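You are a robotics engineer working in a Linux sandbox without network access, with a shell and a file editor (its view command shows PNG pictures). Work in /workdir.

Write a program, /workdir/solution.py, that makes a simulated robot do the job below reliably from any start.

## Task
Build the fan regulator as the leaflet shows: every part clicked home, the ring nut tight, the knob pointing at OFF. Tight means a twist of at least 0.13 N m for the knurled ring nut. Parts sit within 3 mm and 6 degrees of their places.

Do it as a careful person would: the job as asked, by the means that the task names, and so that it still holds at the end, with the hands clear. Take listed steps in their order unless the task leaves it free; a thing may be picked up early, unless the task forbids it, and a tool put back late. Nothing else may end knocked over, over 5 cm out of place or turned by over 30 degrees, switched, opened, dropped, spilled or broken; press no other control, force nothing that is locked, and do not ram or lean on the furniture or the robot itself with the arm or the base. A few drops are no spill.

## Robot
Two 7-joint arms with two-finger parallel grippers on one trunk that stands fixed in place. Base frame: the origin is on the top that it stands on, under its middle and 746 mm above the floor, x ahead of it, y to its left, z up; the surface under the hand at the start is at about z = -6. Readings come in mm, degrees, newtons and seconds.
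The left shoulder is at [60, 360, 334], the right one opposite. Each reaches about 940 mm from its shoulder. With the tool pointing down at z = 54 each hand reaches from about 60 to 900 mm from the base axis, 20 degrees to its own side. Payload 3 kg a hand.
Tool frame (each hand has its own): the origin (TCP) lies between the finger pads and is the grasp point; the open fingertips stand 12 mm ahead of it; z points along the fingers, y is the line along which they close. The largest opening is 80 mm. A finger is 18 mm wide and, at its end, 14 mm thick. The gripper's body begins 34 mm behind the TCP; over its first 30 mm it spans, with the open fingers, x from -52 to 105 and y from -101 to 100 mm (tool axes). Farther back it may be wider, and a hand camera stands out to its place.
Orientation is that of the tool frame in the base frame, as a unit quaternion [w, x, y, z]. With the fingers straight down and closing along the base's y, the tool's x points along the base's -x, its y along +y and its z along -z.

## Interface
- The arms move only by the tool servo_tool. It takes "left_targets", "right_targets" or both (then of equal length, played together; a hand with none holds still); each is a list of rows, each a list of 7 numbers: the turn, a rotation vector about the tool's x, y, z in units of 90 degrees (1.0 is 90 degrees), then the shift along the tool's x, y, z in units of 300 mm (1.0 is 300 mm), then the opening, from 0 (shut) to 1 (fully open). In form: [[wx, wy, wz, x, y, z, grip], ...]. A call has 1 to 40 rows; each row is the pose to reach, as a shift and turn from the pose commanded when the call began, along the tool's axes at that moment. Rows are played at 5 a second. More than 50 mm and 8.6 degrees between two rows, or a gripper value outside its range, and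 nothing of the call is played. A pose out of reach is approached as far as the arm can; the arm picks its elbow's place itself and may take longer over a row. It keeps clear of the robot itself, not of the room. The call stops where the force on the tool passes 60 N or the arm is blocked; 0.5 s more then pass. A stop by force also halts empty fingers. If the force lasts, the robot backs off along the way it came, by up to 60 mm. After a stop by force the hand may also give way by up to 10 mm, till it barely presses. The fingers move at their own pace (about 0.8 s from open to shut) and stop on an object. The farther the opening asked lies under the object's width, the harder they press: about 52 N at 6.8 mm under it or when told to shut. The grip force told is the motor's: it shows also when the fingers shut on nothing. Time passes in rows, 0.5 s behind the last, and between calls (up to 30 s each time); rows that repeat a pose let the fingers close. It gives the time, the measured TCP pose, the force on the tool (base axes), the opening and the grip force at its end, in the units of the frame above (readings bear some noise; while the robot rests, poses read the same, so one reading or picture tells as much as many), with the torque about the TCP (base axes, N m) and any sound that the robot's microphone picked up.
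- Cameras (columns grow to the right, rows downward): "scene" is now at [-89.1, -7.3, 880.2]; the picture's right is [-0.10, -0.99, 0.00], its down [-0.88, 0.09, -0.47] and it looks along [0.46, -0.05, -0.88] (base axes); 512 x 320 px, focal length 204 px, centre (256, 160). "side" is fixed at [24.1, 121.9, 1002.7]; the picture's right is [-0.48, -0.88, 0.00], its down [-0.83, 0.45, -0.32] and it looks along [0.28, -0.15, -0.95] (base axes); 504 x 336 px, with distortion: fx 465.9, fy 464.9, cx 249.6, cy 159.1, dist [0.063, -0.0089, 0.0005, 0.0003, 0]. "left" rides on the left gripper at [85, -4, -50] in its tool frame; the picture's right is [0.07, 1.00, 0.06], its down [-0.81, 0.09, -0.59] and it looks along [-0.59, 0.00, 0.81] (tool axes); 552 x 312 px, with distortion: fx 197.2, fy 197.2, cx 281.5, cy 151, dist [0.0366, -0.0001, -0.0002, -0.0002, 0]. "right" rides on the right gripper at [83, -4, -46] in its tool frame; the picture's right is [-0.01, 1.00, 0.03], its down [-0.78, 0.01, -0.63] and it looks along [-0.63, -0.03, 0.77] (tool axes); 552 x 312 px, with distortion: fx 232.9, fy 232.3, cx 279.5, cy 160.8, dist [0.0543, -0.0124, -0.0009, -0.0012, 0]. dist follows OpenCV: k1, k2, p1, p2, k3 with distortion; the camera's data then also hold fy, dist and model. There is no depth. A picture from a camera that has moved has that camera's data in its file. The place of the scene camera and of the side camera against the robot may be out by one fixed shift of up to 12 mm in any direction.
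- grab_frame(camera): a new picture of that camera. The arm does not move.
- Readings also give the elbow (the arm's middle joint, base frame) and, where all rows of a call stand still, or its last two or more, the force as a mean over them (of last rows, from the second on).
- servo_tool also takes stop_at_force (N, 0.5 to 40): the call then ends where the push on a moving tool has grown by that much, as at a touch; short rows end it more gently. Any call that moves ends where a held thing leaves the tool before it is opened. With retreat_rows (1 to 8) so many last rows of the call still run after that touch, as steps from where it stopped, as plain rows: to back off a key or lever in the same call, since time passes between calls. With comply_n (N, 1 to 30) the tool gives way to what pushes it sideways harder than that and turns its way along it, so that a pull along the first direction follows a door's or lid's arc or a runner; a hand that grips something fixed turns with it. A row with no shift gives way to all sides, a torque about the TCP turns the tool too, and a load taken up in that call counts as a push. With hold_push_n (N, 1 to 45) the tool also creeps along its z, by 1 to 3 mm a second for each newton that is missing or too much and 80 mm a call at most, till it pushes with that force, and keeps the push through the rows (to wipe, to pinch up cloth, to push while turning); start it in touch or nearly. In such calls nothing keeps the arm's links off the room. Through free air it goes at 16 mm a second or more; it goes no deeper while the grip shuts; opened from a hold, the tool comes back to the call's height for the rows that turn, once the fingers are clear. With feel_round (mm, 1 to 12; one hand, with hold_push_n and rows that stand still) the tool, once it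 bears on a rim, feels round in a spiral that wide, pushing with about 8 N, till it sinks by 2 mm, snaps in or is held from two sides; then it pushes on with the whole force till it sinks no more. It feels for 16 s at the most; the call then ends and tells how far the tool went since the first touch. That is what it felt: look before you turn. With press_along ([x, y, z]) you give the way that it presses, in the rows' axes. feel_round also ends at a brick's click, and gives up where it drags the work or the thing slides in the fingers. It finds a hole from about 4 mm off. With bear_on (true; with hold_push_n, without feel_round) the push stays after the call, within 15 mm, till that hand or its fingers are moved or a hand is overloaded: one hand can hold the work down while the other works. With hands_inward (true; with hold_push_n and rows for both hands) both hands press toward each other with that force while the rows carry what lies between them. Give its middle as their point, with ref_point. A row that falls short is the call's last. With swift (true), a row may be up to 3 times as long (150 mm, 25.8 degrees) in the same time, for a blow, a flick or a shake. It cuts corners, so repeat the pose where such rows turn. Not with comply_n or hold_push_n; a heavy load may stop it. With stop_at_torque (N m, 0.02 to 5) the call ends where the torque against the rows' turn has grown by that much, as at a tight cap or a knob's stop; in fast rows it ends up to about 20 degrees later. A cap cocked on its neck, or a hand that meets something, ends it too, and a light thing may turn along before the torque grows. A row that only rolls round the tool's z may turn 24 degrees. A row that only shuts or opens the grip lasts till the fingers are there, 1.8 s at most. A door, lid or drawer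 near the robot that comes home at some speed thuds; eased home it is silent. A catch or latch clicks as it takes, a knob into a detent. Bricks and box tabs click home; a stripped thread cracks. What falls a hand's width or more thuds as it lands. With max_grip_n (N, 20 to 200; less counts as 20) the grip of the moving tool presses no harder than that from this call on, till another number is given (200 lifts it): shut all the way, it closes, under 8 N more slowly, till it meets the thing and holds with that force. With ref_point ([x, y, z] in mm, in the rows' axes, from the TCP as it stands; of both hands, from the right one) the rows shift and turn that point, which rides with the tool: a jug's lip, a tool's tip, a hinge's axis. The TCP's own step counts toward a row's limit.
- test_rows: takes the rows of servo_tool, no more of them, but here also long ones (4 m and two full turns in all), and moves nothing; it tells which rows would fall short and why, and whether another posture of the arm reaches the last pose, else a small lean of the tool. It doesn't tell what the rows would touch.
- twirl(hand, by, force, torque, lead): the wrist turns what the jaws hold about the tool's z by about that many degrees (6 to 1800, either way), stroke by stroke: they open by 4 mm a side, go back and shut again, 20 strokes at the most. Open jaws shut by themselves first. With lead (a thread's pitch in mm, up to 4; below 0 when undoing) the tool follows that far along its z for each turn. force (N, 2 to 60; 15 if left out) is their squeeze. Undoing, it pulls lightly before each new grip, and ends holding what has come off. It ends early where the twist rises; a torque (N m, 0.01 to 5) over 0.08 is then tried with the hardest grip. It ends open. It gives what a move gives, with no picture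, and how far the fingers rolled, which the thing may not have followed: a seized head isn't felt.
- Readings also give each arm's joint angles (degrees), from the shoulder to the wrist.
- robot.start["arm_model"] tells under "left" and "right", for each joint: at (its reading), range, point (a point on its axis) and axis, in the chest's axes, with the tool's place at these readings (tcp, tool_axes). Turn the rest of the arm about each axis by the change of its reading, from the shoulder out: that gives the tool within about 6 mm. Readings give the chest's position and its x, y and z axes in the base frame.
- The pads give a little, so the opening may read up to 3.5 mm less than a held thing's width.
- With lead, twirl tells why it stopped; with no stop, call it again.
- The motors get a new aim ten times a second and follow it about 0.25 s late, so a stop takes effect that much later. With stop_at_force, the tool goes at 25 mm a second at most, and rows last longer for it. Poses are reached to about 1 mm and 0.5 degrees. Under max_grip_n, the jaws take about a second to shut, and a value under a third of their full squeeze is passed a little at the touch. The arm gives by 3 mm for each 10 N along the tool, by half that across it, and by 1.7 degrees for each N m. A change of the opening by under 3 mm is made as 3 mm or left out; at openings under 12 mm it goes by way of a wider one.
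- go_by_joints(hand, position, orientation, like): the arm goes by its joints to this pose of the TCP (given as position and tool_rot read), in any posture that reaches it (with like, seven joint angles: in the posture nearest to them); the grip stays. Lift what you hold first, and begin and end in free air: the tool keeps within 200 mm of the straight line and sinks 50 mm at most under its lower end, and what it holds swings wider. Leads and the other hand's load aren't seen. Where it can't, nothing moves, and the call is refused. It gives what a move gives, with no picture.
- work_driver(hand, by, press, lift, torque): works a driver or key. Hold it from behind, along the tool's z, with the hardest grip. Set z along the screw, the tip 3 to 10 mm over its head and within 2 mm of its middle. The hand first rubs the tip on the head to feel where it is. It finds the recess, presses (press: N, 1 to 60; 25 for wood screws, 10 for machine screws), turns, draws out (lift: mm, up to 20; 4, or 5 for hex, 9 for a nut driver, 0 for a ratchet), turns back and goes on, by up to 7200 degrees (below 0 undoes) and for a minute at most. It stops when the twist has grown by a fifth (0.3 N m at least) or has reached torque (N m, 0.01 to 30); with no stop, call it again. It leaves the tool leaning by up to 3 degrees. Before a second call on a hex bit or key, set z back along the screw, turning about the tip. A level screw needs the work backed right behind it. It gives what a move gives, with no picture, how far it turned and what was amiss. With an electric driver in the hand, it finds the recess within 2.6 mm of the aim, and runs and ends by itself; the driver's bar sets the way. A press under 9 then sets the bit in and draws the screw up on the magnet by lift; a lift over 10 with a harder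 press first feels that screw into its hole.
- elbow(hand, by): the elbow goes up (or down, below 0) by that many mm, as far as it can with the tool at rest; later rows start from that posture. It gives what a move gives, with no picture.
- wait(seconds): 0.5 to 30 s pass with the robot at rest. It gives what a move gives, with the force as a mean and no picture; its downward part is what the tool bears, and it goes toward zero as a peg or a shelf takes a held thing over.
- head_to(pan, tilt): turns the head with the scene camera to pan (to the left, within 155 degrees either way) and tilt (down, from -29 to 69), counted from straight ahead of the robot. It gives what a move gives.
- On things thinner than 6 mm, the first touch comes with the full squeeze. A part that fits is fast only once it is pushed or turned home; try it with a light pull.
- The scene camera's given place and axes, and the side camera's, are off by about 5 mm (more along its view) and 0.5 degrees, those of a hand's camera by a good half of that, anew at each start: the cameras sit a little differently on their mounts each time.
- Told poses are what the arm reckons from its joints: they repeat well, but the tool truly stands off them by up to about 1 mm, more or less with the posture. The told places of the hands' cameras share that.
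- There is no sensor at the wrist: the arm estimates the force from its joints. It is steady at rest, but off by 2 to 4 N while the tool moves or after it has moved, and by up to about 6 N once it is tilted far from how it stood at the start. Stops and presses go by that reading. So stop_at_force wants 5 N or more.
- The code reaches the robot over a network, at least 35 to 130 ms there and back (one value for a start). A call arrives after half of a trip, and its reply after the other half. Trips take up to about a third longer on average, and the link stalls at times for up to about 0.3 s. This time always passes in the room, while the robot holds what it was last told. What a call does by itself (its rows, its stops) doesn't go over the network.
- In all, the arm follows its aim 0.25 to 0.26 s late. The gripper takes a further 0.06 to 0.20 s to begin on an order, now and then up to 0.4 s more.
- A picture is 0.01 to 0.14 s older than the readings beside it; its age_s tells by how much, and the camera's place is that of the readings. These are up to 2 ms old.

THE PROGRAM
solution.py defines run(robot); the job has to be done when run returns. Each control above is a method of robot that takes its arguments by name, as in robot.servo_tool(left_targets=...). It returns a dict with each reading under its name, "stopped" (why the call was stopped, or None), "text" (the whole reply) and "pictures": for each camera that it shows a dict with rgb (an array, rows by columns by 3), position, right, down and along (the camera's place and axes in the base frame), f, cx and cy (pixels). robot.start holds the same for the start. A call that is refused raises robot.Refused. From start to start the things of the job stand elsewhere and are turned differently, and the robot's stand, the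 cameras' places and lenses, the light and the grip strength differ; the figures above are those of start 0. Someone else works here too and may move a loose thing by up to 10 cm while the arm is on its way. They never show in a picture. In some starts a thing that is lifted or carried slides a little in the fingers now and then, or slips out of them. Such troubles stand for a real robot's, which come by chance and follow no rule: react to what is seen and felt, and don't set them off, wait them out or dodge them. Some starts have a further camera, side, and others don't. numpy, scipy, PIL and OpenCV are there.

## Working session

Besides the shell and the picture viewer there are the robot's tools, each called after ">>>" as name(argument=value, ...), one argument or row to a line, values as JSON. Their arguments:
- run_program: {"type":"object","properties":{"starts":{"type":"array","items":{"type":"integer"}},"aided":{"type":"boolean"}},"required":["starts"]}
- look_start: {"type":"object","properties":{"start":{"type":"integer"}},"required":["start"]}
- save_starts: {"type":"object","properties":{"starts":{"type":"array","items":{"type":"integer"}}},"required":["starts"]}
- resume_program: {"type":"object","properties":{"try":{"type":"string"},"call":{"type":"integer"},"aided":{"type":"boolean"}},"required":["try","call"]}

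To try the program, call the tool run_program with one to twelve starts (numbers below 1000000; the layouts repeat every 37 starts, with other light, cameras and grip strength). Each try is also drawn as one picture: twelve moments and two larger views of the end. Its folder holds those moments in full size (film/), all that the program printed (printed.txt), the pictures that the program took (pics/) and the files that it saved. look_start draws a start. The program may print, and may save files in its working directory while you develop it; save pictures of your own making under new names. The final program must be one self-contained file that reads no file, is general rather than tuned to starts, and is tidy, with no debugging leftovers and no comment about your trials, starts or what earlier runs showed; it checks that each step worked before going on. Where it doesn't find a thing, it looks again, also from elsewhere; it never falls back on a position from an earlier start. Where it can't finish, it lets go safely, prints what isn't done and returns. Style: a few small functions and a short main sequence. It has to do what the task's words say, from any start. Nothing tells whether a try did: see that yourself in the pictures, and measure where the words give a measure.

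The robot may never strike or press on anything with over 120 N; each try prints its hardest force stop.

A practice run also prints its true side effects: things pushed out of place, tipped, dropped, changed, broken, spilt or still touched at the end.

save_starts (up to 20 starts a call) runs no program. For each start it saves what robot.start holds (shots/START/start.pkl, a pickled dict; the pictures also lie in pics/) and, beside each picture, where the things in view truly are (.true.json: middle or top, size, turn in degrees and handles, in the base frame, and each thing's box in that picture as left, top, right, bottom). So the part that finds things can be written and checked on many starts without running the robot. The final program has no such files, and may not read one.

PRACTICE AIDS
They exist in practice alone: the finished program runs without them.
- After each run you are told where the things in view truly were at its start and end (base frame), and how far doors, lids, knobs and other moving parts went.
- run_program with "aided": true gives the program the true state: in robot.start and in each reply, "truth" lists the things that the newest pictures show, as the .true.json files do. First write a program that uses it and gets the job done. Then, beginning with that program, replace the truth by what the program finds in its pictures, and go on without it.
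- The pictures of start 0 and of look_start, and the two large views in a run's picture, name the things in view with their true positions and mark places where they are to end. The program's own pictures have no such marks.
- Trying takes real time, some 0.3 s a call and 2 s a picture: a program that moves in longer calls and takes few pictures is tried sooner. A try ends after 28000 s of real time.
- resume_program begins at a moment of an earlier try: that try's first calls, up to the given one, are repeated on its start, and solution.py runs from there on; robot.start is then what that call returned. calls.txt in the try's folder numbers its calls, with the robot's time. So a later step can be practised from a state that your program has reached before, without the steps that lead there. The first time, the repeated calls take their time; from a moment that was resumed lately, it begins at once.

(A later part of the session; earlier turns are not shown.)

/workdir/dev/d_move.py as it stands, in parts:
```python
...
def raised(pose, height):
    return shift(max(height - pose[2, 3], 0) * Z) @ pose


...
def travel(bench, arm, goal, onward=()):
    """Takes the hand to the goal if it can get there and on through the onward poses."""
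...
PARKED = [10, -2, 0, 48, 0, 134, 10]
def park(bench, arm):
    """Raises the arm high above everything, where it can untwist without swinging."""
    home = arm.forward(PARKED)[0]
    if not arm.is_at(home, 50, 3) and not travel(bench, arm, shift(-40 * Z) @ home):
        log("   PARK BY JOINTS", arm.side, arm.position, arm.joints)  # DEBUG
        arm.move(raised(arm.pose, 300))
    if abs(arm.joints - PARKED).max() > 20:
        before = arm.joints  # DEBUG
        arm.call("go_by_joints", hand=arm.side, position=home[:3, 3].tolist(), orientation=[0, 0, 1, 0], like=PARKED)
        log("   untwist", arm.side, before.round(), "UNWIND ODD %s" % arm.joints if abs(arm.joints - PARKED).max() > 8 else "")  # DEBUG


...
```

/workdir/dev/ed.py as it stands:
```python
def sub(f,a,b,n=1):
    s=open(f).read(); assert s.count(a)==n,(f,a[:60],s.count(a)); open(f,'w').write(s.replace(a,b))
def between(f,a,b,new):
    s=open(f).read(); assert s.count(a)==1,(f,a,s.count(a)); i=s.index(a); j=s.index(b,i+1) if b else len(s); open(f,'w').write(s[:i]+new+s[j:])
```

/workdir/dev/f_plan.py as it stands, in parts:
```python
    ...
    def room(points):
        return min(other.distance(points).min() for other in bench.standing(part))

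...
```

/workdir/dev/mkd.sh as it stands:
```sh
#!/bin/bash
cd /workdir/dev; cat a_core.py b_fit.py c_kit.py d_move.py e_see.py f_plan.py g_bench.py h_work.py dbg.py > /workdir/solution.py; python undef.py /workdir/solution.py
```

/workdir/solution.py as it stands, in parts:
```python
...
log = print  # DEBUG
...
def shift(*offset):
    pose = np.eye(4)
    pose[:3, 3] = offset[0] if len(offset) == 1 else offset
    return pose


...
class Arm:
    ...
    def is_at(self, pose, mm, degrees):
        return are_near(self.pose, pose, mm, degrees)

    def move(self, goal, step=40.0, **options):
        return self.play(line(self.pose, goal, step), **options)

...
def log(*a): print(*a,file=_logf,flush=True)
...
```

```bash
cd /workdir/dev && cat f_plan.py g_bench.py
```

```text
# ---------------------------------------------------------------- planning grasps

TILT_RANGE = (-25, 50)
PAD = np.array(list(itertools.product(np.arange(-8.5, 9), [0], np.arange(-5.5, 12))))
PAD_SHIFTS = np.array(sorted(itertools.product(np.arange(-16, 16.1, 0.4), [0], np.arange(-30, 4, 0.4)), key=norm))

# Held is the part's pose in the shut hand, tilt that of the hand as it sets the part down.
Grasp = collections.namedtuple("Grasp", "cost pose opening held width tilt final")
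Move = collections.namedtuple("Move", "arm grasp target")


def closing_lines(part, thing):
    """The roughly level lines along which the jaws can close on the part."""
    x, y, z = thing.pose[:3, :3].T
    lines = [x, y, z]
    if part.round:
        level = unit(np.cross(z, Z)) if abs(z[2]) < 0.97 else x
        lines = [apply(turn(angle * z), level) for angle in range(0, 180, 15)] + [z]
    return [sign * line for line in lines for sign in (1, -1) if abs(line[2]) < 0.6]


def turnings(part, thing, hand):
    """The faces that this hand can bring uppermost, each with the tilt at which it then sets the part down."""
    closing, axis = hand[:3, 1], thing.pose[:3, 2]
    first = axis if abs(closing @ axis) < 0.5 else unit(Z - closing[2] * closing) if part.round else thing.pose[:3, 0]
    for quarter in range(4):
        face = apply(turn(90 * quarter * closing), first)
        wanted = bearing([-face @ hand[:3, 2], face @ hand[:3, 0]])
        if abs(wanted - np.clip(wanted, *TILT_RANGE)) < 16 and (face @ axis > axis[2] + 0.1 or face[2] > 0.7):
            yield face, np.clip(wanted, *TILT_RANGE)


def grasp_on(part, thing, hand, aim, margins):
    """The hand's pose with the pads as near the aim as the fingertips' margins allow, and the area that they hold."""
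    corners = thing.outer(part.shape.corners[0])
    places, allowed = aim + (PAD_SHIFTS - 3 * Z) @ hand[:3, :3].T, True
    for up, margin in margins:
        allowed &= places @ up - abs(up @ hand[:3, :3]) @ [9, 0, 12] >= (corners @ up).min() + margin
    pose = placed(hand, places[allowed.argmax()])
    pad = apply(pose, PAD + (np.ptp(corners @ hand[:3, 1]) / 2 - 0.7) * Y)
    return pose, np.sum(thing.distance(pad) < 0) * allowed.any()


def square_grasps(part, thing, offsets=(0,)):
    """Ways to hold the part squarely; those that stand it up cost less, and those that can seat it least."""
    corners, (_, lengthwise, axis) = thing.outer(part.shape.corners[0]), thing.pose[:3, :3].T
    for closing, tilt in itertools.product(closing_lines(part, thing), (0, 15, -15, 32, *TILT_RANGE)):
        level = hand_pose([0, 0, 0], bearing(closing) - 90)
        hand = turn(swing(level[:3, 1], closing)) @ level @ turn(tilt * Y)
        length, width, height = np.ptp(corners @ np.c_[level[:3, 0], closing, Z], axis=0)
        ready = (axis[2] > 0.99 and abs(tilt) < (40 if part in (BOARD, DIAL) else 6)
                 and (abs(closing @ lengthwise) > 0.99 or part.round or part is DIAL))
        for (face, end_tilt), final, rise, offset in itertools.product(
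                turnings(part, thing, hand), {False, ready}, {0, 3, 6, max(height - 7, 0)}, offsets):
            margins = [(Z, min(0.8, part.free) + rise), (-(hand @ turn(-end_tilt * Y))[:3, 2], part.free if final else 0.8)]
            pose, area = grasp_on(part, thing, hand, thing.outer(part.middle) + offset * length * level[:3, 0], margins)
            if area >= 22 and width < 72:
                cost = abs(tilt) / 60 + 20 / area + rise / 10 + 3 * abs(offset) + abs(closing[2]) - 4 * (face @ axis + final)
                yield Grasp(cost, pose, min(width + 16, 80), inv(pose) @ thing.pose, width, end_tilt, final)


def easy_grasps(part, thing):
    for grasp in square_grasps(part, thing):
        yield from (grasp, grasp._replace(cost=grasp.cost + 0.3, opening=grasp.width + 8))


def awkward_grasps(part, thing):
    """Ways to get the part out of a corner: the jaws come off its middle or askew, and square it as they shut."""
    corners, middle = thing.outer(part.shape.corners[0]), thing.outer(part.middle)
    yaws = [0] if part.round and abs(thing.pose[2, 2]) > 0.97 else (0, 15, -15, 30, -30, 45)
    rolls = (0, 10, -10, 18, -18) if np.ptp(corners[:, 2]) > 20 else [0]
    for grasp in square_grasps(part, thing, (0, 0.13, -0.13, 0.26, -0.26)):
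        carried_level = abs(angle_between(grasp.pose[:3, 2], -Z) - abs(grasp.tilt)) < 8 and not grasp.final
        for yaw, roll in itertools.product(yaws, rolls) if carried_level else [(0, 0)]:
            pose = shift(middle) @ turn(yaw * Z) @ turn(roll * grasp.pose[:3, 0]) @ shift(-middle) @ grasp.pose
            span = np.ptp(corners @ pose[:3, 1])
            for aside, room in [(0, 14), (0, 7)] + [(side * aside, 7) for aside in (12, 25) for side in (1, -1)]:
                if span + room + 2 * abs(aside) <= 81:
                    yield grasp._replace(cost=grasp.cost + abs(yaw) / 60 + abs(roll) / 20 + abs(aside) / 25 + 4 / room,
                                         pose=pose @ shift(aside * Y), opening=min(span + room + 2 * abs(aside), 80))


def effort(arm, pose, opening, obstacles):
    """The arm's strain in lowering the hand to the pose; infinite where the hand doesn't fit there."""
    points = hand_points(arm, pose, opening)
    points[(points - pose[:3, 3]) @ pose[:3, 2] > 0, 2] += 2.3  # The fingertips may come near the ground.
    if not is_clear(points, obstacles, 2.5):
        return np.inf
    return max(arm.strain(pose), arm.strain(shift(60 * Z) @ pose))


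def stages(bench, part, arm):
    """Free places on the mat, the roomiest and handiest first."""
    radius = norm(part.shape.high - part.shape.low) / 2
    spots = bench.nest.outer(np.mgrid[-280:281:20, radius - 120:100 - radius:15, :1].T.reshape(-1, 3))
    room = np.min([thing.distance(spots + 5 * Z) for thing in bench.standing()], 0) - radius
    score = np.minimum(room, 50) - norm(spots[:, :2] - [330, 60 * arm.sign], axis=1) / 10
    for _ in range(6):
        spot = spots[score.argmax()]
        score[norm(spots - spot, axis=1) < 50] = -np.inf
        yield spot


def set_downs(bench, part, grasp, arm):
    """Efforts and poses in which this grasp can set the part down so that the hand can take it further."""
    others = bench.obstacles(without=part)
    for spot, yaw in itertools.product(stages(bench, part, arm), range(0, 360, 30)):
        there = bench.loose[part].at(hand_pose(spot, yaw, grasp.tilt) @ grasp.held)
        there = there.at(shift(spot - [*there.outer(part.middle)[:2], there.corners()[:, 2].min()]) @ there.pose)
        strain, (x, _, z) = effort(arm, there.pose @ inv(grasp.held), grasp.width + 20, others), there.pose[:3, :3].T
        if strain < 0.6 and is_clear(there.outer(part.shape.edges[:, :3]), bench.standing(part), 6) and any(
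                all(effort(arm, hand_pose(spot + off, bearing(way), tilt), part.size[1] + 16, others) < 0.6
                    for off in ring(outline(16, 16), 16))
                for way, tilt in ([(x, 0), (-x, 0)] if abs(z[2]) > 0.7 else zip((-z, z), TILT_RANGE))):
            yield strain, there.pose


def seats(bench, part, grasp, arm):
    """Efforts and poses in which this grasp can seat the part. The nut goes on with the wrist straight."""
    seat = bench.seated(part).pose
    if part is NUT:
        seat = seat @ turn((bearing(seat[:3, 3] - arm.shoulder) - bearing(-(seat @ inv(grasp.held))[:3, 0])) * Z)
    for spin in spins(2 if part.small and not part.round else 1):
        others = bench.obstacles(without=part)[:-len(bench.built())]
        yield effort(arm, seat @ spin @ inv(grasp.held), grasp.width + 8, others), seat @ spin


def reluctance(bench, arm, pose):
    """What it costs to change arms, and to come in a way that didn't work out before."""
    if any(move.arm is arm and are_near(move.grasp.pose, pose, 2, 4) for move in bench.out_of_reach):
        return np.inf
    tried = [move.grasp.pose for move in bench.mishaps + bench.out_of_reach
             if move.arm is arm and are_near(move.grasp.pose, pose, 25, 181)]
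    return 0.5 * (arm is not bench.active) + sum(
        are_near(old, pose, 15, 12) + 0.7 * (angle_between(old[:3, 2], pose[:3, 2]) < 8) for old in tried)


def best_move(bench, part, grasps):
    """The best of the grasps' ways to bring the part a step nearer to its seat, or None."""
    choice, least, served, obstacles = None, np.inf, set(), bench.obstacles()
    for grasp, arm in itertools.product(sorted(grasps(part, bench.loose[part]), key=lambda g: g.cost), bench.arms):
        kind = arm, grasp.pose[:3, :3].tobytes(), grasp.tilt, grasp.final
        if kind in served or grasp.cost > least:
            continue
        cost = grasp.cost + effort(arm, grasp.pose, grasp.opening, obstacles)
        cost += reluctance(bench, arm, grasp.pose) if cost < least else 0
        if cost < least:
            served.add(kind)
            for strain, target in itertools.islice((seats if grasp.final else set_downs)(bench, part, grasp, arm), 2):
                if cost + strain < least:
                    choice, least = Move(arm, grasp, target), cost + strain
    return choice


def drags(bench, part):
    """Ways to drag the part into the open: room to spare, arm, pose with the shut fingertips on the part, shift."""
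    def room(points):
        return min(other.distance(points).min() for other in bench.standing(part))

    thing, others = bench.loose[part], bench.obstacles(without=part)
    rim = thing.outer(part.shape.edges[::3, :3]) + 2 * Z
    ways = [way for way in ring(circle(90), 0) if is_clear(np.vstack([rim + k * way / 4 for k in (1, 2, 3, 4)]), others, 0)]
    ways.sort(key=lambda way: -room(rim + way) - 0.02 * way @ np.mean(ways, 0))
    top = np.r_[thing.outer(part.middle)[:2], thing.outer(part.shape.corners[0])[:, 2].max()]
    for way, arm, yaw, tilt in itertools.product(ways[:1], bench.arms, range(0, 360, 15), (20, 35, 50)):
        pose = hand_pose(top + apply(turn(yaw * Z), part.size[0] / 4 * X), yaw, tilt) @ shift(9, 0, -12)
        strain = max(effort(arm, there, 0, others) for there in (pose, shift(way) @ pose))
        if strain < np.inf:
            yield min(room(hand_points(arm, pose, 0)), 30) - 10 * strain, arm, pose, way


# ---------------------------------------------------------------- the bench

class Bench:
    """What is known of the things on the table. One arm works at a time, by its own measure of the nest."""

    def __init__(self, robot):
        self.sounds = []  # What was heard since work on the present part began.
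        self.arms = [Arm(robot, side, self.sounds) for side in ("right", "left")]
        self.active, self.leaflet, self.stand = self.arms[0], None, Thing(STAND, np.eye(4))
        self.nests, self.loose, self.fitted, self.walls = {}, {}, [], []
        self.survey_offsets = itertools.cycle(np.array([(0, 0, 0), (25, 60, 25), (10, -60, 50)]))
        self.mishaps, self.out_of_reach = [], []  # Moves that didn't work out, and that an arm couldn't follow.
        self.doubts = []  # Parts and places where a close look didn't find them.

    @property
    def nest(self):
        return self.nests[self.active]

    @property
    def clicked(self):
        return self.sounds.count("snap") > self.sounds.count("pop")

    def seated(self, part):
        return Thing(part.shape, self.nest.frame(part.seat), self.nest.scale)

    def built(self):
        return [self.nest] + [self.seated(part) for part in self.fitted]

    def lying(self, without=None):
        return [thing for part, thing in self.loose.items() if part is not without]

    def screens(self, part=None):
        """The things that may hide a part."""
        return [self.nest.like(MAT), *self.built(), *self.lying(part)]

    def standing(self, without=None):
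        """Everything that stands on the table or the mat."""
        return [self.nest.like(RESTS), self.stand, self.leaflet.like(LEAFLET_ROOM), *self.lying(without), *self.built()]

    def obstacles(self, without=None):
        return [self.nest.like(TABLE), self.nest.like(MAT), *self.walls, *self.standing(without)]

    def floor(self, points):
        """The height of the table, the mat or what is built on it, under each point."""
        heights = height_map(self.nest, tuple(self.fitted))
        cells = np.clip(np.round(self.nest.inner(points)[..., :2] + 600).astype(int), 0, 1199)
        return self.nest.position[2] + self.nest.scale * heights[cells[..., 1], cells[..., 0]]

    def ceiling(self, point):
        """The height above which the hand and its load pass over everything near the point."""
        near = self.built() if norm(self.nest.inner(point)[:2]) < 65 else []
        return max(thing.corners()[:, 2].max() for thing in [self.nest.like(HEADROOM), *near]) + 11

    def above(self, arm, pose):
        return shift((self.ceiling(pose[:3, 3]) - swept_points(arm, pose)[:, 2].min()) * Z) @ pose

    def airspace(self):
        return [self.nest.like(HEADROOM), *self.obstacles()] if self.leaflet else []

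    def use(self, arm):
        if arm is not self.active or abs(arm.joints[2]) > 60:
            park(self, self.active)
        self.active = arm

    def go(self, arm, pose, onward=()):
        self.use(arm)
        return travel(self, arm, pose, onward)

    def go_above(self, arm, pose, opening):
        """Takes the hand to above the pose, if it can go down to it from there."""
        arm.opening = opening
        return self.go(arm, self.above(arm, pose), [pose])

    def sights(self, views):
        clutter = [self.leaflet, self.stand, self.stand.like(PLATES), *self.built()]
        return [Sight(view, self.nests[view.arm], clutter) for view in views]


@functools.lru_cache(maxsize=1)
def height_map(nest, fitted):
    """Heights over the nest's frame, a cell to the millimetre."""
    solids = [MAT.corners[0] * [0.997, 0.992, 1], *RESTS.corners, *NEST.corners]
    solids += [part.shape.corners[0] + part.seat for part in fitted]
    heights = np.full((1200, 1200), -12.0)
    for corners in sorted(solids, key=lambda corners: corners[-1, 2]):
        cv2.fillConvexPoly(heights, np.round(corners[:len(corners) // 2, :2] + 600).astype(np.int32), corners[-1, 2])
    return heights


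def survey(bench):
    """Pictures of the whole table from both hands; each survey takes them from other places."""
    views, offset = [], next(bench.survey_offsets)
    for arm in sorted(bench.arms, key=lambda arm: arm is not bench.active):
        arm.opening = 80
        for x, y, tilt in [(390, 370, 20), (285, 370, 42), (245, 120, 35), (390, 120, 20)]:
            if bench.go(arm, hand_pose(offset + [x, 40 + y * arm.sign, 290], 0, tilt) @ shift(-arm.mount[:3, 3])):
                views.append(arm.look())
    return views


def calibrate(bench, arm, views):
    """Measures the nest, the kit's scale and how the arm's camera truly sits on its hand."""
    bench.use(arm)
    nest, views = bench.nest, [view for view in views if view.arm is arm]
    for side in (1, -1):
        for yaw in (60, -90):
            heading = bearing(nest.position - arm.shoulder) + side * arm.sign * yaw
            if bench.go(arm, hand_pose(nest.position, heading, 35) @ shift(-88 * Z)):
                views.append(arm.look())
        views += look_around(bench, [arm], nest.outer(12 * Z), 4)
        arm.mount = arm.told_mount
        found, quality = fit(nest, views, [5, 5, 5, 0, 0, 2, 0.03, 5, 3, 5, 0.4, 0.4, 0.4], (16, 8, 5, 3, 2, 1.5, 1.5))
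        log("calibrated", arm.side, len(views), "q%.2f" % quality, found.position, round(found.scale, 3), arm.mount[:3, 3] - arm.told_mount[:3, 3], TRUTH and brief(TRUTH.get("regulator base")))  # DEBUG
        if quality > 0.42:
            bench.nests[arm] = found
            return
    raise Failed("the regulator's base was not found")


def find_bench(bench):
    """Finds the mat, the leaflet and the nest; gives the pictures of the table."""
    for _ in range(3):
        views = survey(bench)
        mat, mat_quality = find_mat(views)
        leaflet, leaflet_quality = find_leaflet(views, mat.like(NEST))
        log("mat q%.2f" % mat_quality, mat.position, "leaflet q%.2f" % leaflet_quality, leaflet.outer([0, 193, 0]), TRUTH and brief(TRUTH.get("fan regulator leaflet")))  # DEBUG
        if min(mat_quality, leaflet_quality) > 0.2:
            bench.nests, bench.leaflet = dict.fromkeys(bench.arms, mat.like(NEST)), leaflet
            bench.walls = [Thing(WALLS, mat.pose)]
            for arm in sorted(bench.arms, key=lambda arm: arm is not bench.active):
                calibrate(bench, arm, views)
            bench.leaflet, _ = find_leaflet(views, bench.nest)
            log("leaflet", bench.leaflet.outer([0, 193, 0]))  # DEBUG
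            return views
    raise Failed("the kit's mat and leaflet were not found")


def take_stock(bench, views):
    """Notes roughly where each loose part lies, the large ones first so that they aren't taken for small ones."""
    sights, bench.loose = bench.sights(views), {}
    for part in sorted(set(PARTS) - set(bench.fitted), key=lambda part: -part.size.prod()):
        thing = search(part, sights, bench)
        if thing:
            bench.loose[part] = thing
        log(" stock", part.name, [round(float(o[0]), 2) for o in search.debug[1:]], versus(part, thing))  # DEBUG
```

```bash
cd /workdir/dev && cat h_work.py dbg.py only_nut.py; cat lg.sh bad.sh ed.py
```

```text
# ---------------------------------------------------------------- picking up and setting down

def locate(bench, part):
    """Measures the part from close by, if it can with the arm that is likely to take it."""
    place, rough = bench.loose[part].outer(part.middle), best_move(bench, part, easy_grasps)
    bench.use(rough.arm if rough else bench.active)
    sights = bench.sights(look_around(bench, bench.arms, place))
    thing, quality = measure(part, sights, bench, place)
    log(" locate", [s.view.arm.side[0] + str(s.view.index) for s in sights][::2], "q%.2f a%.2f" % (quality, agreement(part, thing, sights, bench.screens(part)) if thing else 0), versus(part, thing))  # DEBUG
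    least = max(0.36 - 0.04 * sum(doubted is part for doubted, _ in bench.doubts), 0.2)
    least += np.clip(bench.nest.like(MAT).distance(place) - 90, 0, 30) / 120
    if quality < least or agreement(part, thing, sights, bench.screens(part)) < -0.2:
        bench.doubts.append((part, place))
        raise Failed(f"the {part.name} is not where it seemed to be")
    if part is NUT and thing.pose[2, 2] < 0:
        thing = thing.at(thing.frame(2 * part.middle) @ FLIPS[1])
    rim = thing.outer(part.shape.edges[:, :3])
    gap = (rim[:, 2] - bench.floor(rim)).min()
    bench.loose[part] = thing.at(shift(-gap * Z) @ thing.pose) if abs(gap) < 2.5 else thing


def lower(arm, pose, tolerance):
    """Moves straight to the pose and stops at a touch, which may come early by the tolerance."""
    if not arm.move(pose, 8, stop_at_force=8) and arm.is_at(pose, 4, 4):
        arm.settle(pose)
    if not arm.is_at(pose, tolerance, 4):
        log("   lower stopped", arm.position - pose[:3, 3], arm.force, arm.reply["stopped"], arm.look().index)  # DEBUG
        raise Failed("the hand met something on its way down")


def rise(bench, arm):
    arm.move(raised(arm.pose, bench.above(arm, arm.pose)[2, 3]), 15)


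def check_grip(arm, grasp):
    if not -4.5 < arm.width - grasp.width < (2 if grasp.final else 12):
        raise Failed(f"the hand holds {arm.width:.0f} mm instead of {grasp.width:.0f} mm")


def reach_for(bench, part):
    """Brings a hand over the part for the best move that its arm can follow; gives that move, or None."""
    bench.out_of_reach.clear()
    for _ in range(15):
        move = best_move(bench, part, easy_grasps) or best_move(bench, part, awkward_grasps)
        if not move or bench.go_above(move.arm, move.grasp.pose, move.grasp.opening):
            return move
        bench.out_of_reach.append(move)
    return None


def drag(bench, part):
    """Draws a part that the jaws can't get round into the open."""
    for _, arm, pose, way in sorted(drags(bench, part), key=lambda option: -option[0])[:15]:
        if bench.go_above(arm, pose, 0):
            lower(arm, shift(5 * Z) @ pose, 6)
            arm.move(shift(-5 * Z) @ pose, 2.5, stop_at_force=6)
            log(" DRAG", arm.side, way, arm.position - pose[:3, 3], arm.force, arm.look().index)  # DEBUG
            arm.move(shift(-1.5 * Z) @ arm.pose)
            arm.move(shift(way) @ arm.pose, 5, stop_at_force=20)
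            log("  dragged", arm.position - pose[:3, 3], arm.force, arm.look().index, brief(tru(part)))  # DEBUG
            bench.loose[part] = bench.loose[part].at(shift(way) @ bench.loose[part].pose)
            return rise(bench, arm)
    raise Failed(f"no way to take the {part.name} was found")


def pick_up(bench, part, arm, grasp):
    lower(arm, grasp.pose, 3)
    arm.set_opening(0)
    held = inv(arm.pose) @ grasp.pose @ grasp.held
    arm.load = bench.loose[part].at(placed(grasp.held, [held[0, 3], grasp.held[1, 3], held[2, 3]]))
    log(" picked", arm.side, "tilt %.0f->%.0f cost %.1f" % (angle_between(arm.pose[:3, 2], -Z), grasp.tilt, grasp.cost), "FINAL" * int(grasp.final), "w %.1f/%.1f" % (arm.width, grasp.width), "t%d" % arm.reply["t"], "call", arm.robot.n)  # DEBUG
    check_grip(arm, grasp)


def let_go(bench, arm):
    arm.set_opening(arm.width + 9)
    arm.load = None
    rise(bench, arm)


def carry(bench, arm, poses):
    """Lifts the load and takes it to above the first of the hand's poses that it can reach; gives that pose."""
    rise(bench, arm)
    for pose in itertools.islice(poses, 12):
        if bench.go_above(arm, pose, arm.opening):
            return pose
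    raise Failed("the part can't be carried there")


def put_down(bench, part, arm, poses):
    """Sets the held part down with the hand at one of these poses, or as near it as the part lets it come."""
    pose = carry(bench, arm, poses)
    lower(arm, pose, 14)
    bench.loose[part] = arm.load.at(arm.pose @ arm.load.pose)
    if norm(arm.position - pose[:3, 3]) > 1 or arm.width < 3: log("  put down", arm.position - pose[:3, 3], arm.force, arm.width)  # DEBUG
    let_go(bench, arm)


def stage(bench, part, move):
    """Sets the held part down in the open, turned as the move has it."""
    targets = itertools.chain([move.target], (pose for _, pose in set_downs(bench, part, move.grasp, move.arm)))
    put_down(bench, part, move.arm, (target @ inv(move.arm.load.pose) for target in targets))


def recover(bench, part, move):
    """Empties the hand after a mishap: the part goes back where it lay, or else down where it is."""
    arm = bench.active
    try:
        if arm.load and arm.width > 3 and not bench.clicked and not arm.is_at(move.grasp.pose, 5, 181):
            put_down(bench, part, arm, [move.grasp.pose])
    except Failed:
        arm.move(shift((bench.floor(arm.position) - arm.position[2]) * Z) @ arm.pose, 8, stop_at_force=8)
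    if arm.load:
        let_go(bench, arm)
    rise(bench, arm)


# ---------------------------------------------------------------- seating

# Where a part is offered, from the middle of its seat outward, till it goes in.
OFFERS = np.vstack([np.zeros((2, 2)), circle(2.2)[[0, 6, 2, 8, 4, 10]], np.zeros(2), circle(4.4)])


def refit(thing, views, slack, others=()):
    """The thing fitted where it should be, or farther off if it fits clearly better there; and how well."""
    near, far = (fit(thing, views, slack, (*first, 3, 2, 1.5, 1.5), others) for first in [(), (14, 7)])
    refit.debug = "q%.2f/%.2f" % (near[1], far[1])  # DEBUG
    return far if far[1] > near[1] + 0.1 else near


def follow_load(arm, part, view):
    """Measures how far the part has slid down in the fingers."""
    in_hand = copy.copy(view)
    in_hand.tool = np.eye(4)
    load, quality = refit(arm.load, [in_hand], [0.3, 0.1, 3, 0.3, 3, 4] if part is KNOB else [0.1, 0.1, 3, 0.2, 0.3, 0.2])
    log("  load", view.index, refit.debug, load.outer(part.middle) - arm.load.outer(part.middle), rotvec_of(load.pose @ inv(arm.load.pose)).round(1), versus(part, load.at(view.tool @ load.pose)))  # DEBUG
    if quality < 0.3:
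        raise Failed(f"the {part.name} has slipped")
    arm.load = load


def follow_nest(bench, views, least=0.0):
    """Corrects the nest's place by the largest part on it, if that has moved by at least so much."""
    if not views:
        return
    hosts = [bench.seated(part) for part in (COVER, BOARD) if part in bench.fitted] + [bench.nest]
    host, load = hosts[0], bench.active.load
    others = [thing for thing in bench.built() if thing.corners()[:, 2].max() > host.corners()[:, 2].max()]
    found, quality = refit(host, views, [3, 3, 1, 0, 0, 1], others + ([load.at(views[0].tool @ load.pose)] if load else []))
    found = placed(found.pose, [*found.position[:2], host.position[2]])
    log("  host", len(views), refit.debug, (found[:2, 3] - host.position[:2]).round(1), rotvec_of(found @ inv(host.pose))[2:].round(1))  # DEBUG
    if quality > 0.45 and not are_near(found, host.pose, least, least):
        bench.nests = {arm: nest.at(found @ inv(host.pose) @ nest.pose) for arm, nest in bench.nests.items()}


def insert(bench, part, move):
    """Lowers the part into its seat; where it lands on the rim, lifts it and offers it a little aside."""
    def hand(*offset):
        return bench.nest.pose @ shift(*offset) @ seat @ inv(arm.load.pose)

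    arm, seat, height, rim = move.arm, inv(bench.nest.pose) @ move.target, part.lead, 3.8
    carry(bench, arm, [hand(0, 0, 0)])
    check_grip(arm, move.grasp)
    view = arm.look()
    follow_load(arm, part, view)
    follow_nest(bench, [view], least=1.5)
    for x, y in OFFERS:
        lower(arm, hand(x, y, height), 4)
        arm.move(hand(x, y, -8), 2.5, stop_at_force=6)
        check_grip(arm, move.grasp)
        height = arm.position[2] - hand(0, 0, 0)[2, 3]
        log("  touch", (inv(bench.nest.pose) @ arm.pose @ arm.load.pose - seat)[:3, 3].round(1), arm.force, *bench.sounds, arm.look().index, versus(part, bench.seated(part)))  # DEBUG
        if bench.clicked or height < (13 if part is NUT else rim - 1.5):
            return
        arm.move(shift(3 * Z) @ arm.pose)
        rim, height = np.clip(height, rim, 5), height + 2.5
    raise Failed(f"the {part.name} does not go into its seat")


def press(arm, force):
    """Pushes down till something clicks or the force is reached, then eases off."""
    clicks = arm.sounds.count("snap")
    trace = []  # DEBUG
    for _ in range(14):
        if arm.sounds.count("snap") > clicks or arm.force[2] > force or arm.move(shift(-2.5 * Z) @ arm.pose, 1.5):
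            break
        trace.append("%.1f/%.0f" % (arm.position[2], arm.force[2]))  # DEBUG
    for _ in range(4):
        if arm.force[2] > 7:
            arm.move(shift(0.3 * (arm.force[2] - 3) * Z) @ arm.pose, 2)
    log("  press", *trace[:1], *trace[-2:], *arm.sounds or ["NO CLICK"])  # DEBUG


def press_with_fingertips(bench, part):
    """Presses on the part's top: on the switch by its shaft, on the board and the cover from beside the switch."""
    arm, top = bench.active, bench.seated(part).outer(part.shape.high[2] * Z if part is SWITCH else 2 * part.middle)
    arm.opening = 0 if part.small else 34
    log("  FINGERTIPS", part.name)  # DEBUG
    poses = [hand_pose(top, bearing(bench.nest.pose[:3, 0]) + yaw) for yaw in (0, 180)]
    pose = carry(bench, arm, sorted(poses, key=arm.strain))
    lower(arm, shift(20 * Z) @ pose, 3)
    arm.move(pose, 2.5, stop_at_force=6)
    press(arm, 52)
    rise(bench, arm)


def press_all(bench):
    """Presses on each fitted part that can still be reached."""
    hidden = {COVER: set(PARTS[:PARTS.index(COVER)]) - {SWITCH}, DIAL: {COVER}, NUT: {NUT}, KNOB: {SWITCH}}
    for part in bench.fitted:
        if not any(part in hidden.get(other, ()) for other in bench.fitted):
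            press_with_fingertips(bench, part)


def screw_on(bench, arm):
    """Turns the nut down its thread till it has withstood about twice the twist asked for, twice in a row."""
    axis, lead, stops = arm.position.copy(), 1.5 * arm.load.scale, 0
    lowest = (bench.seated(NUT).pose @ inv(arm.load.pose))[2, 3] + 0.8
    for _ in range(16):
        arm.raise_elbow()
        reply = arm.call("twirl", hand=arm.side, by=450, force=30, torque=0.25, lead=lead)
        log("  twirl", reply.get("fingers rolled"), (reply["stopped"] or "")[-30:], arm.position - axis, arm.force, arm.joints[2], *arm.sounds, arm.look().index, brief(tru(NUT)))  # DEBUG
        stops = stops + 1 if "torque asked for" in (reply["stopped"] or "") else 0
        if stops > 1 and reply["fingers rolled"] < 90:
            return True
        axis[2] = max(axis[2] - lead * reply.get("fingers rolled", 0) / 360, lowest)
        arm.set_opening(NUT.size[0] + 10)
        arm.settle(hand_pose(axis, bearing(-arm.pose[:3, 0])))
    return False


def inspect(bench, part):
    """Measures the nest and the part on it from several sides; gives the part's pose against its seat."""
    views = look_around(bench, [bench.active], bench.seated(part).outer(2 * part.middle))
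    if not views:
        raise Failed(f"the {part.name} can't be seen")
    if part not in (BOARD, COVER):
        follow_nest(bench, views)
    found, quality = refit(bench.loose[part], views, [1, 1, 3, 2, 2, 5], bench.built())
    if part is KNOB:
        found, quality = refined(part, found, views, bench.built())
    log("  inspect", views[0].index, refit.debug, (found.position - bench.seated(part).position).round(1), rotvec_of(inv(bench.nest.pose) @ found.pose).round(1), *bench.sounds, versus(part, found))  # DEBUG
    bench.loose[part] = found
    return views, quality


def sits_right(bench, part):
    """Whether the part was measured in its seat, and pointing the right way where that matters."""
    off = inv(bench.seated(part).pose) @ bench.loose[part].pose
    return (norm(off[:3, 3]) < 2.5 and angle_between(off[:3, 2], Z) < 5
            and (part not in (DIAL, KNOB) or abs(bearing(off[:3, 0])) < 3))


def mount(bench, part, move):
    """Seats the held part and makes it fast. A nut or knob that is on the shaft already is only turned."""
    arm = move.arm
    if part.round and norm(bench.nest.inner(bench.loose[part].position)[:2]) < 3:
        arm.play(arm.sweep(arm.pose, placed(move.target @ inv(arm.load.pose), arm.position)))
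    else:
        insert(bench, part, move)
    if part is NUT:
        fast = screw_on(bench, arm)
    else:
        press(arm, 0 if bench.clicked else 20 if part is DIAL else 46)
        fast = bench.clicked or part is DIAL
    bench.loose[part] = bench.seated(part)
    let_go(bench, arm)
    views, quality = inspect(bench, part)
    seated = quality > 0.3 and sits_right(bench, part) or bench.clicked and part not in (DIAL, NUT, KNOB)
    if seated and not fast and part is not NUT:
        press_with_fingertips(bench, part)
        fast = "snap" in bench.sounds
    if seated and fast:
        del bench.loose[part]
        bench.fitted.append(part)
        if part in (BOARD, COVER):
            follow_nest(bench, views)
        if "pop" in bench.sounds:
            press_all(bench)
    log("  FITTED" if part in bench.fitted else "  NOT FITTED", "seated" if seated else "UNSEATED")  # DEBUG


# ---------------------------------------------------------------- the job

STEPS = 12  # How often a part may be taken up, to stand it up, to seat it or after a mishap.


def advance(bench, part):
    """Finds the part and takes it one step nearer to its seat."""
    move = None
    try:
        if part not in bench.loose:
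            follow_nest(bench, look_around(bench, [bench.active], bench.nest.outer(20 * Z + 22 * (COVER in bench.fitted) * Z)))
            take_stock(bench, survey(bench))
        if part not in bench.loose:
            raise Failed(f"the {part.name} is not in sight")
        locate(bench, part)
        move = reach_for(bench, part)
        if move:
            pick_up(bench, part, move.arm, move.grasp)
            (mount if move.grasp.final else stage)(bench, part, move)
        else:
            drag(bench, part)
    except Failed as failure:
        print(f"Looking again: {failure}.")
        log(" FAILED", failure, "t%d" % bench.active.reply["t"], "call", bench.active.robot.n, *bench.sounds)  # DEBUG
        recover(bench, part, move)
        bench.mishaps += [move] if move else []
        bench.loose.pop(part, None)


def build(bench):
    for arm in bench.arms:
        arm.move(placed(arm.pose, np.clip(arm.position, [0, -900, 300], [540, 900, 900])))
        park(bench, arm)
    take_stock(bench, find_bench(bench))
    for part in PARTS:
        TAG[0] = part.name; log(part.name, "t%d" % bench.active.reply["t"], "call", bench.active.robot.n)  # DEBUG
        bench.sounds.clear()
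        for _ in range(STEPS):
            if part not in bench.fitted:
                advance(bench, part)
        if part not in bench.fitted and KEEP_GOING: log("GAVE UP", part.name); continue  # DEBUG
        if part not in bench.fitted:
            raise Failed(f"the {part.name} could not be fitted")


def run(robot):
    bench = Bench(robot)
    try:
        build(bench)
    except Failed as failure:
        print(f"Stopped: {failure}. Not fitted:", ", ".join(part.name for part in PARTS if part not in bench.fitted))
    with contextlib.suppress(Failed):
        park(bench, bench.active)


import pickle,time,traceback,os
np.set_printoptions(suppress=True,linewidth=200,precision=2)
LOG=[]; TAG=['']; TRUTH={}
_logf=open('log.txt','w')
def log(*a): print(*a,file=_logf,flush=True)
def _look(arm):
    r=arm.robot.grab_frame(camera=arm.side); p=dict(r['pictures'][arm.side])
    if r.get('heard'): log('HEARD IN LOOK',r['heard'])
    v=View(p,camera_pose(p)@inv(arm.told_mount),arm); v.index=len(LOG); v.truth=r.get('truth')
    TRUTH.update({t['name']:t for t in v.truth or []})
    LOG.append(dict(tag=TAG[0],side=arm.side,pic=p,tool=v.tool,width=arm.width,told=arm.told_mount,mount=arm.mount,truth=r.get('truth'),q=arm.joints,t=arm.reply['t']))
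    return v
Arm.look=_look
def dump(): pickle.dump(LOG,open('shots.pkl','wb'))
TNAME={'cover':'regulator cover','ring nut':'knurled ring nut','knob':'regulator knob'}
def tru(part): return TRUTH.get(TNAME.get(part.name,part.name))
def brief(t): return t and [t[k] for k in ('centre','yaw','tilt','foot_top_z')]
def versus(part,thing):
    t=tru(part)
    if not thing: return 'none'
    c=thing.outer(part.shape.high[2]/2*Z); tilt=angle_between(thing.pose[:3,2],Z)
    if not t: return '@%s tilt %.0f'%(c.round(1),tilt)
    return 'err %s tilt %.0f/%d'%((c-t['centre']).round(1),tilt,t['tilt'])+(' yaw %.0f'%wrap(bearing(thing.pose[:3,0])-t['yaw']) if tilt<10 else '')
class Spy:
    def __init__(s,robot): s._r=robot; s.start=robot.start; s.Refused=robot.Refused; s.n=0; s.f=open('spy.txt','w')
    def __getattr__(s,name):
        def call(**kw):
            s.n+=1; r=getattr(s._r,name)(**kw)
            side=kw.get('hand') or ('left' if 'left_targets' in kw else 'right')
            if name not in ('grab_frame','test_rows'):
                extra={k:v for k,v in r.items() if not k.startswith(('left','right','chest','head')) and k not in ('text','pictures','truth','t','stopped')}
                print(s.n,'t%.0f'%r['t'],name,side[0],{k:(len(v) if 'targets' in k else v) for k,v in kw.items() if k!='hand'},*[r[side+k] for k in ('_position','_contact_force','_moment','_width','_grip_force')],np.round(r[side+'_joint angles']).astype(int).tolist(),r['stopped'] or '',extra or '',file=s.f,flush=True)
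            return r
        return call
KEEP_GOING=True
run2=globals().get('run')
def run(robot):
    TRUTH.update({t['name']:t for t in robot.start.get('truth') or []}); t0=time.time()
    try: run2(Spy(robot))
    except Exception: log(traceback.format_exc()); print('EXC')
    finally: dump(); log('real %.0f cpu %.0f pics %d'%(time.time()-t0,time.process_time(),len(LOG)))
def build(bench):
    for arm in bench.arms:
        arm.move(placed(arm.pose, np.clip(arm.position, [0, -900, 300], [540, 900, 900])))
        park(bench, arm)
    take_stock(bench, find_bench(bench))
    TAG[0]='ring nut'
    advance(bench,NUT)
mount=lambda *a: log('FINAL GRASP')
#!/bin/bash
cat /workdir/runs/$1*/log.txt | grep -v -E "^True|options" | sed 's/\.0\([],]\)/\1/g; s/  */ /g; s/; the commanded pose[a-z ]*//; s/\[ /[/g' | cut -c1-${2:-260}
#!/bin/bash
for d in /workdir/runs/$1*; do echo "== $(basename $d)"; grep -E -B${2:-0} "FAILED|NOT FITTED|UNSEATED|lower stopped|missed|UNWIND|refused|Error|GAVE|pop|thud|crack|HEARD" $d/log.txt | grep -v -E "^--| short " | sed 's/\.0\([],]\)/\1/g; s/  */ /g; s/\[ /[/g' | cut -c1-170; done
def sub(f,a,b,n=1):
    s=open(f).read(); assert s.count(a)==n,(f,a[:60],s.count(a)); open(f,'w').write(s.replace(a,b))
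def between(f,a,b,new):
    s=open(f).read(); assert s.count(a)==1,(f,a,s.count(a)); i=s.index(a); j=s.index(b,i+1) if b else len(s); open(f,'w').write(s[:i]+new+s[j:])
```

```bash
cd /workdir/dev && python - <<'E'
from ed import *
sub('f_plan.py',"""    ways.sort(key=lambda way: -room(rim + way) - 0.02 * way @ np.mean(ways, 0))
""","""    ways = sorted(ways, key=lambda way: -room(rim + way) - 0.02 * way @ np.mean(ways, 0))
""")
between('d_move.py',"    if not arm.is_at(home, 50, 3) and not travel","        before = arm.joints","""    arrived = arm.is_at(home, 50, 3) or travel(bench, arm, shift(-40 * Z) @ home)
    if not arrived:
        log("   PARK BY JOINTS", arm.side, arm.position, arm.joints)  # DEBUG
        arm.move(raised(arm.pose, 300))
    if not arrived or abs(arm.joints - PARKED)[::2].max() > 20:
""")
E
./mkd.sh; sed 's/    advance(bench,NUT)/    for _ in range(4): advance(bench,NUT)/' only_nut.py | sed 's/^mount=.*/def mount(*a):\n    log("FINAL GRASP"); raise SystemError/' >> ../solution.py; tail -12 ../solution.py
```

```text
unused __getattr__
unused os
    try: run2(Spy(robot))
    except Exception: log(traceback.format_exc()); print('EXC')
    finally: dump(); log('real %.0f cpu %.0f pics %d'%(time.time()-t0,time.process_time(),len(LOG)))
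def build(bench):
    for arm in bench.arms:
        arm.move(placed(arm.pose, np.clip(arm.position, [0, -900, 300], [540, 900, 900])))
        park(bench, arm)
    take_stock(bench, find_bench(bench))
    TAG[0]='ring nut'
    for _ in range(4): advance(bench,NUT)
def mount(*a):
    log("FINAL GRASP"); raise SystemError
```

>>> run_program(
  starts=[8],
  aided=true,
)

```text
start 8: the program ran to its end; ended at 541 s after 304 calls; force stops 0; side effects: none; picture: runs/028_start8/film.png
truly, at the start (base frame, mm): dial plate middle [316.0, -251.0, 16.0], turned -165.0 degrees; circuit board middle [409.0, 209.0, 17.0], turned 108.0 degrees; rotary switch middle [261.0, 28.0, 15.0], turned 114.0 degrees; large capacitor middle [256.0, 98.0, 8.0], turned 105.0 degrees; medium capacitor middle [361.0, 103.0, 7.0], turned -163.0 degrees; small capacitor middle [252.0, -249.0, 6.0], turned 41.0 degrees; ceramic resistor middle [188.0, 92.0, -5.0], turned -85.0 degrees; terminal block middle [451.0, 140.0, 7.0], turned 4.0 degrees; regulator cover middle [338.0, -134.0, 19.0], turned -165.0 degrees; knurled ring nut middle [107.0, -251.0, -6.0], turned -89.0 degrees; regulator knob middle [151.0, -17.0, -1.0], turned 71.0 degrees; fan regulator leaflet middle [573.0, -46.0, 123.0], turned -106.0 degrees; regulator base middle [328.0, 22.0, 12.0], turned -102.0 degrees; regulator kit board middle [319.0, 24.0, 2.0], turned -102.0 degrees
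truly, at the end (base frame, mm): dial plate middle [316.0, -251.0, 16.0], turned -165.0 degrees; circuit board middle [409.0, 209.0, 17.0], turned 108.0 degrees; rotary switch middle [261.0, 28.0, 15.0], turned 114.0 degrees; large capacitor middle [256.0, 98.0, 8.0], turned 105.0 degrees; medium capacitor middle [361.0, 103.0, 7.0], turned -163.0 degrees; small capacitor middle [252.0, -249.0, 6.0], turned 41.0 degrees; ceramic resistor middle [188.0, 92.0, -5.0], turned -85.0 degrees; terminal block middle [451.0, 140.0, 7.0], turned 4.0 degrees; regulator cover middle [338.0, -134.0, 19.0], turned -165.0 degrees; knurled ring nut middle [107.0, -251.0, -6.0], turned -89.0 degrees; regulator knob middle [151.0, -17.0, -1.0], turned 71.0 degrees
Looking again: no way to take the ring nut was found.
Looking again: no way to take the ring nut was found.
Looking again: no way to take the ring nut was found.
Looking again: the hand met something on its way down.
```

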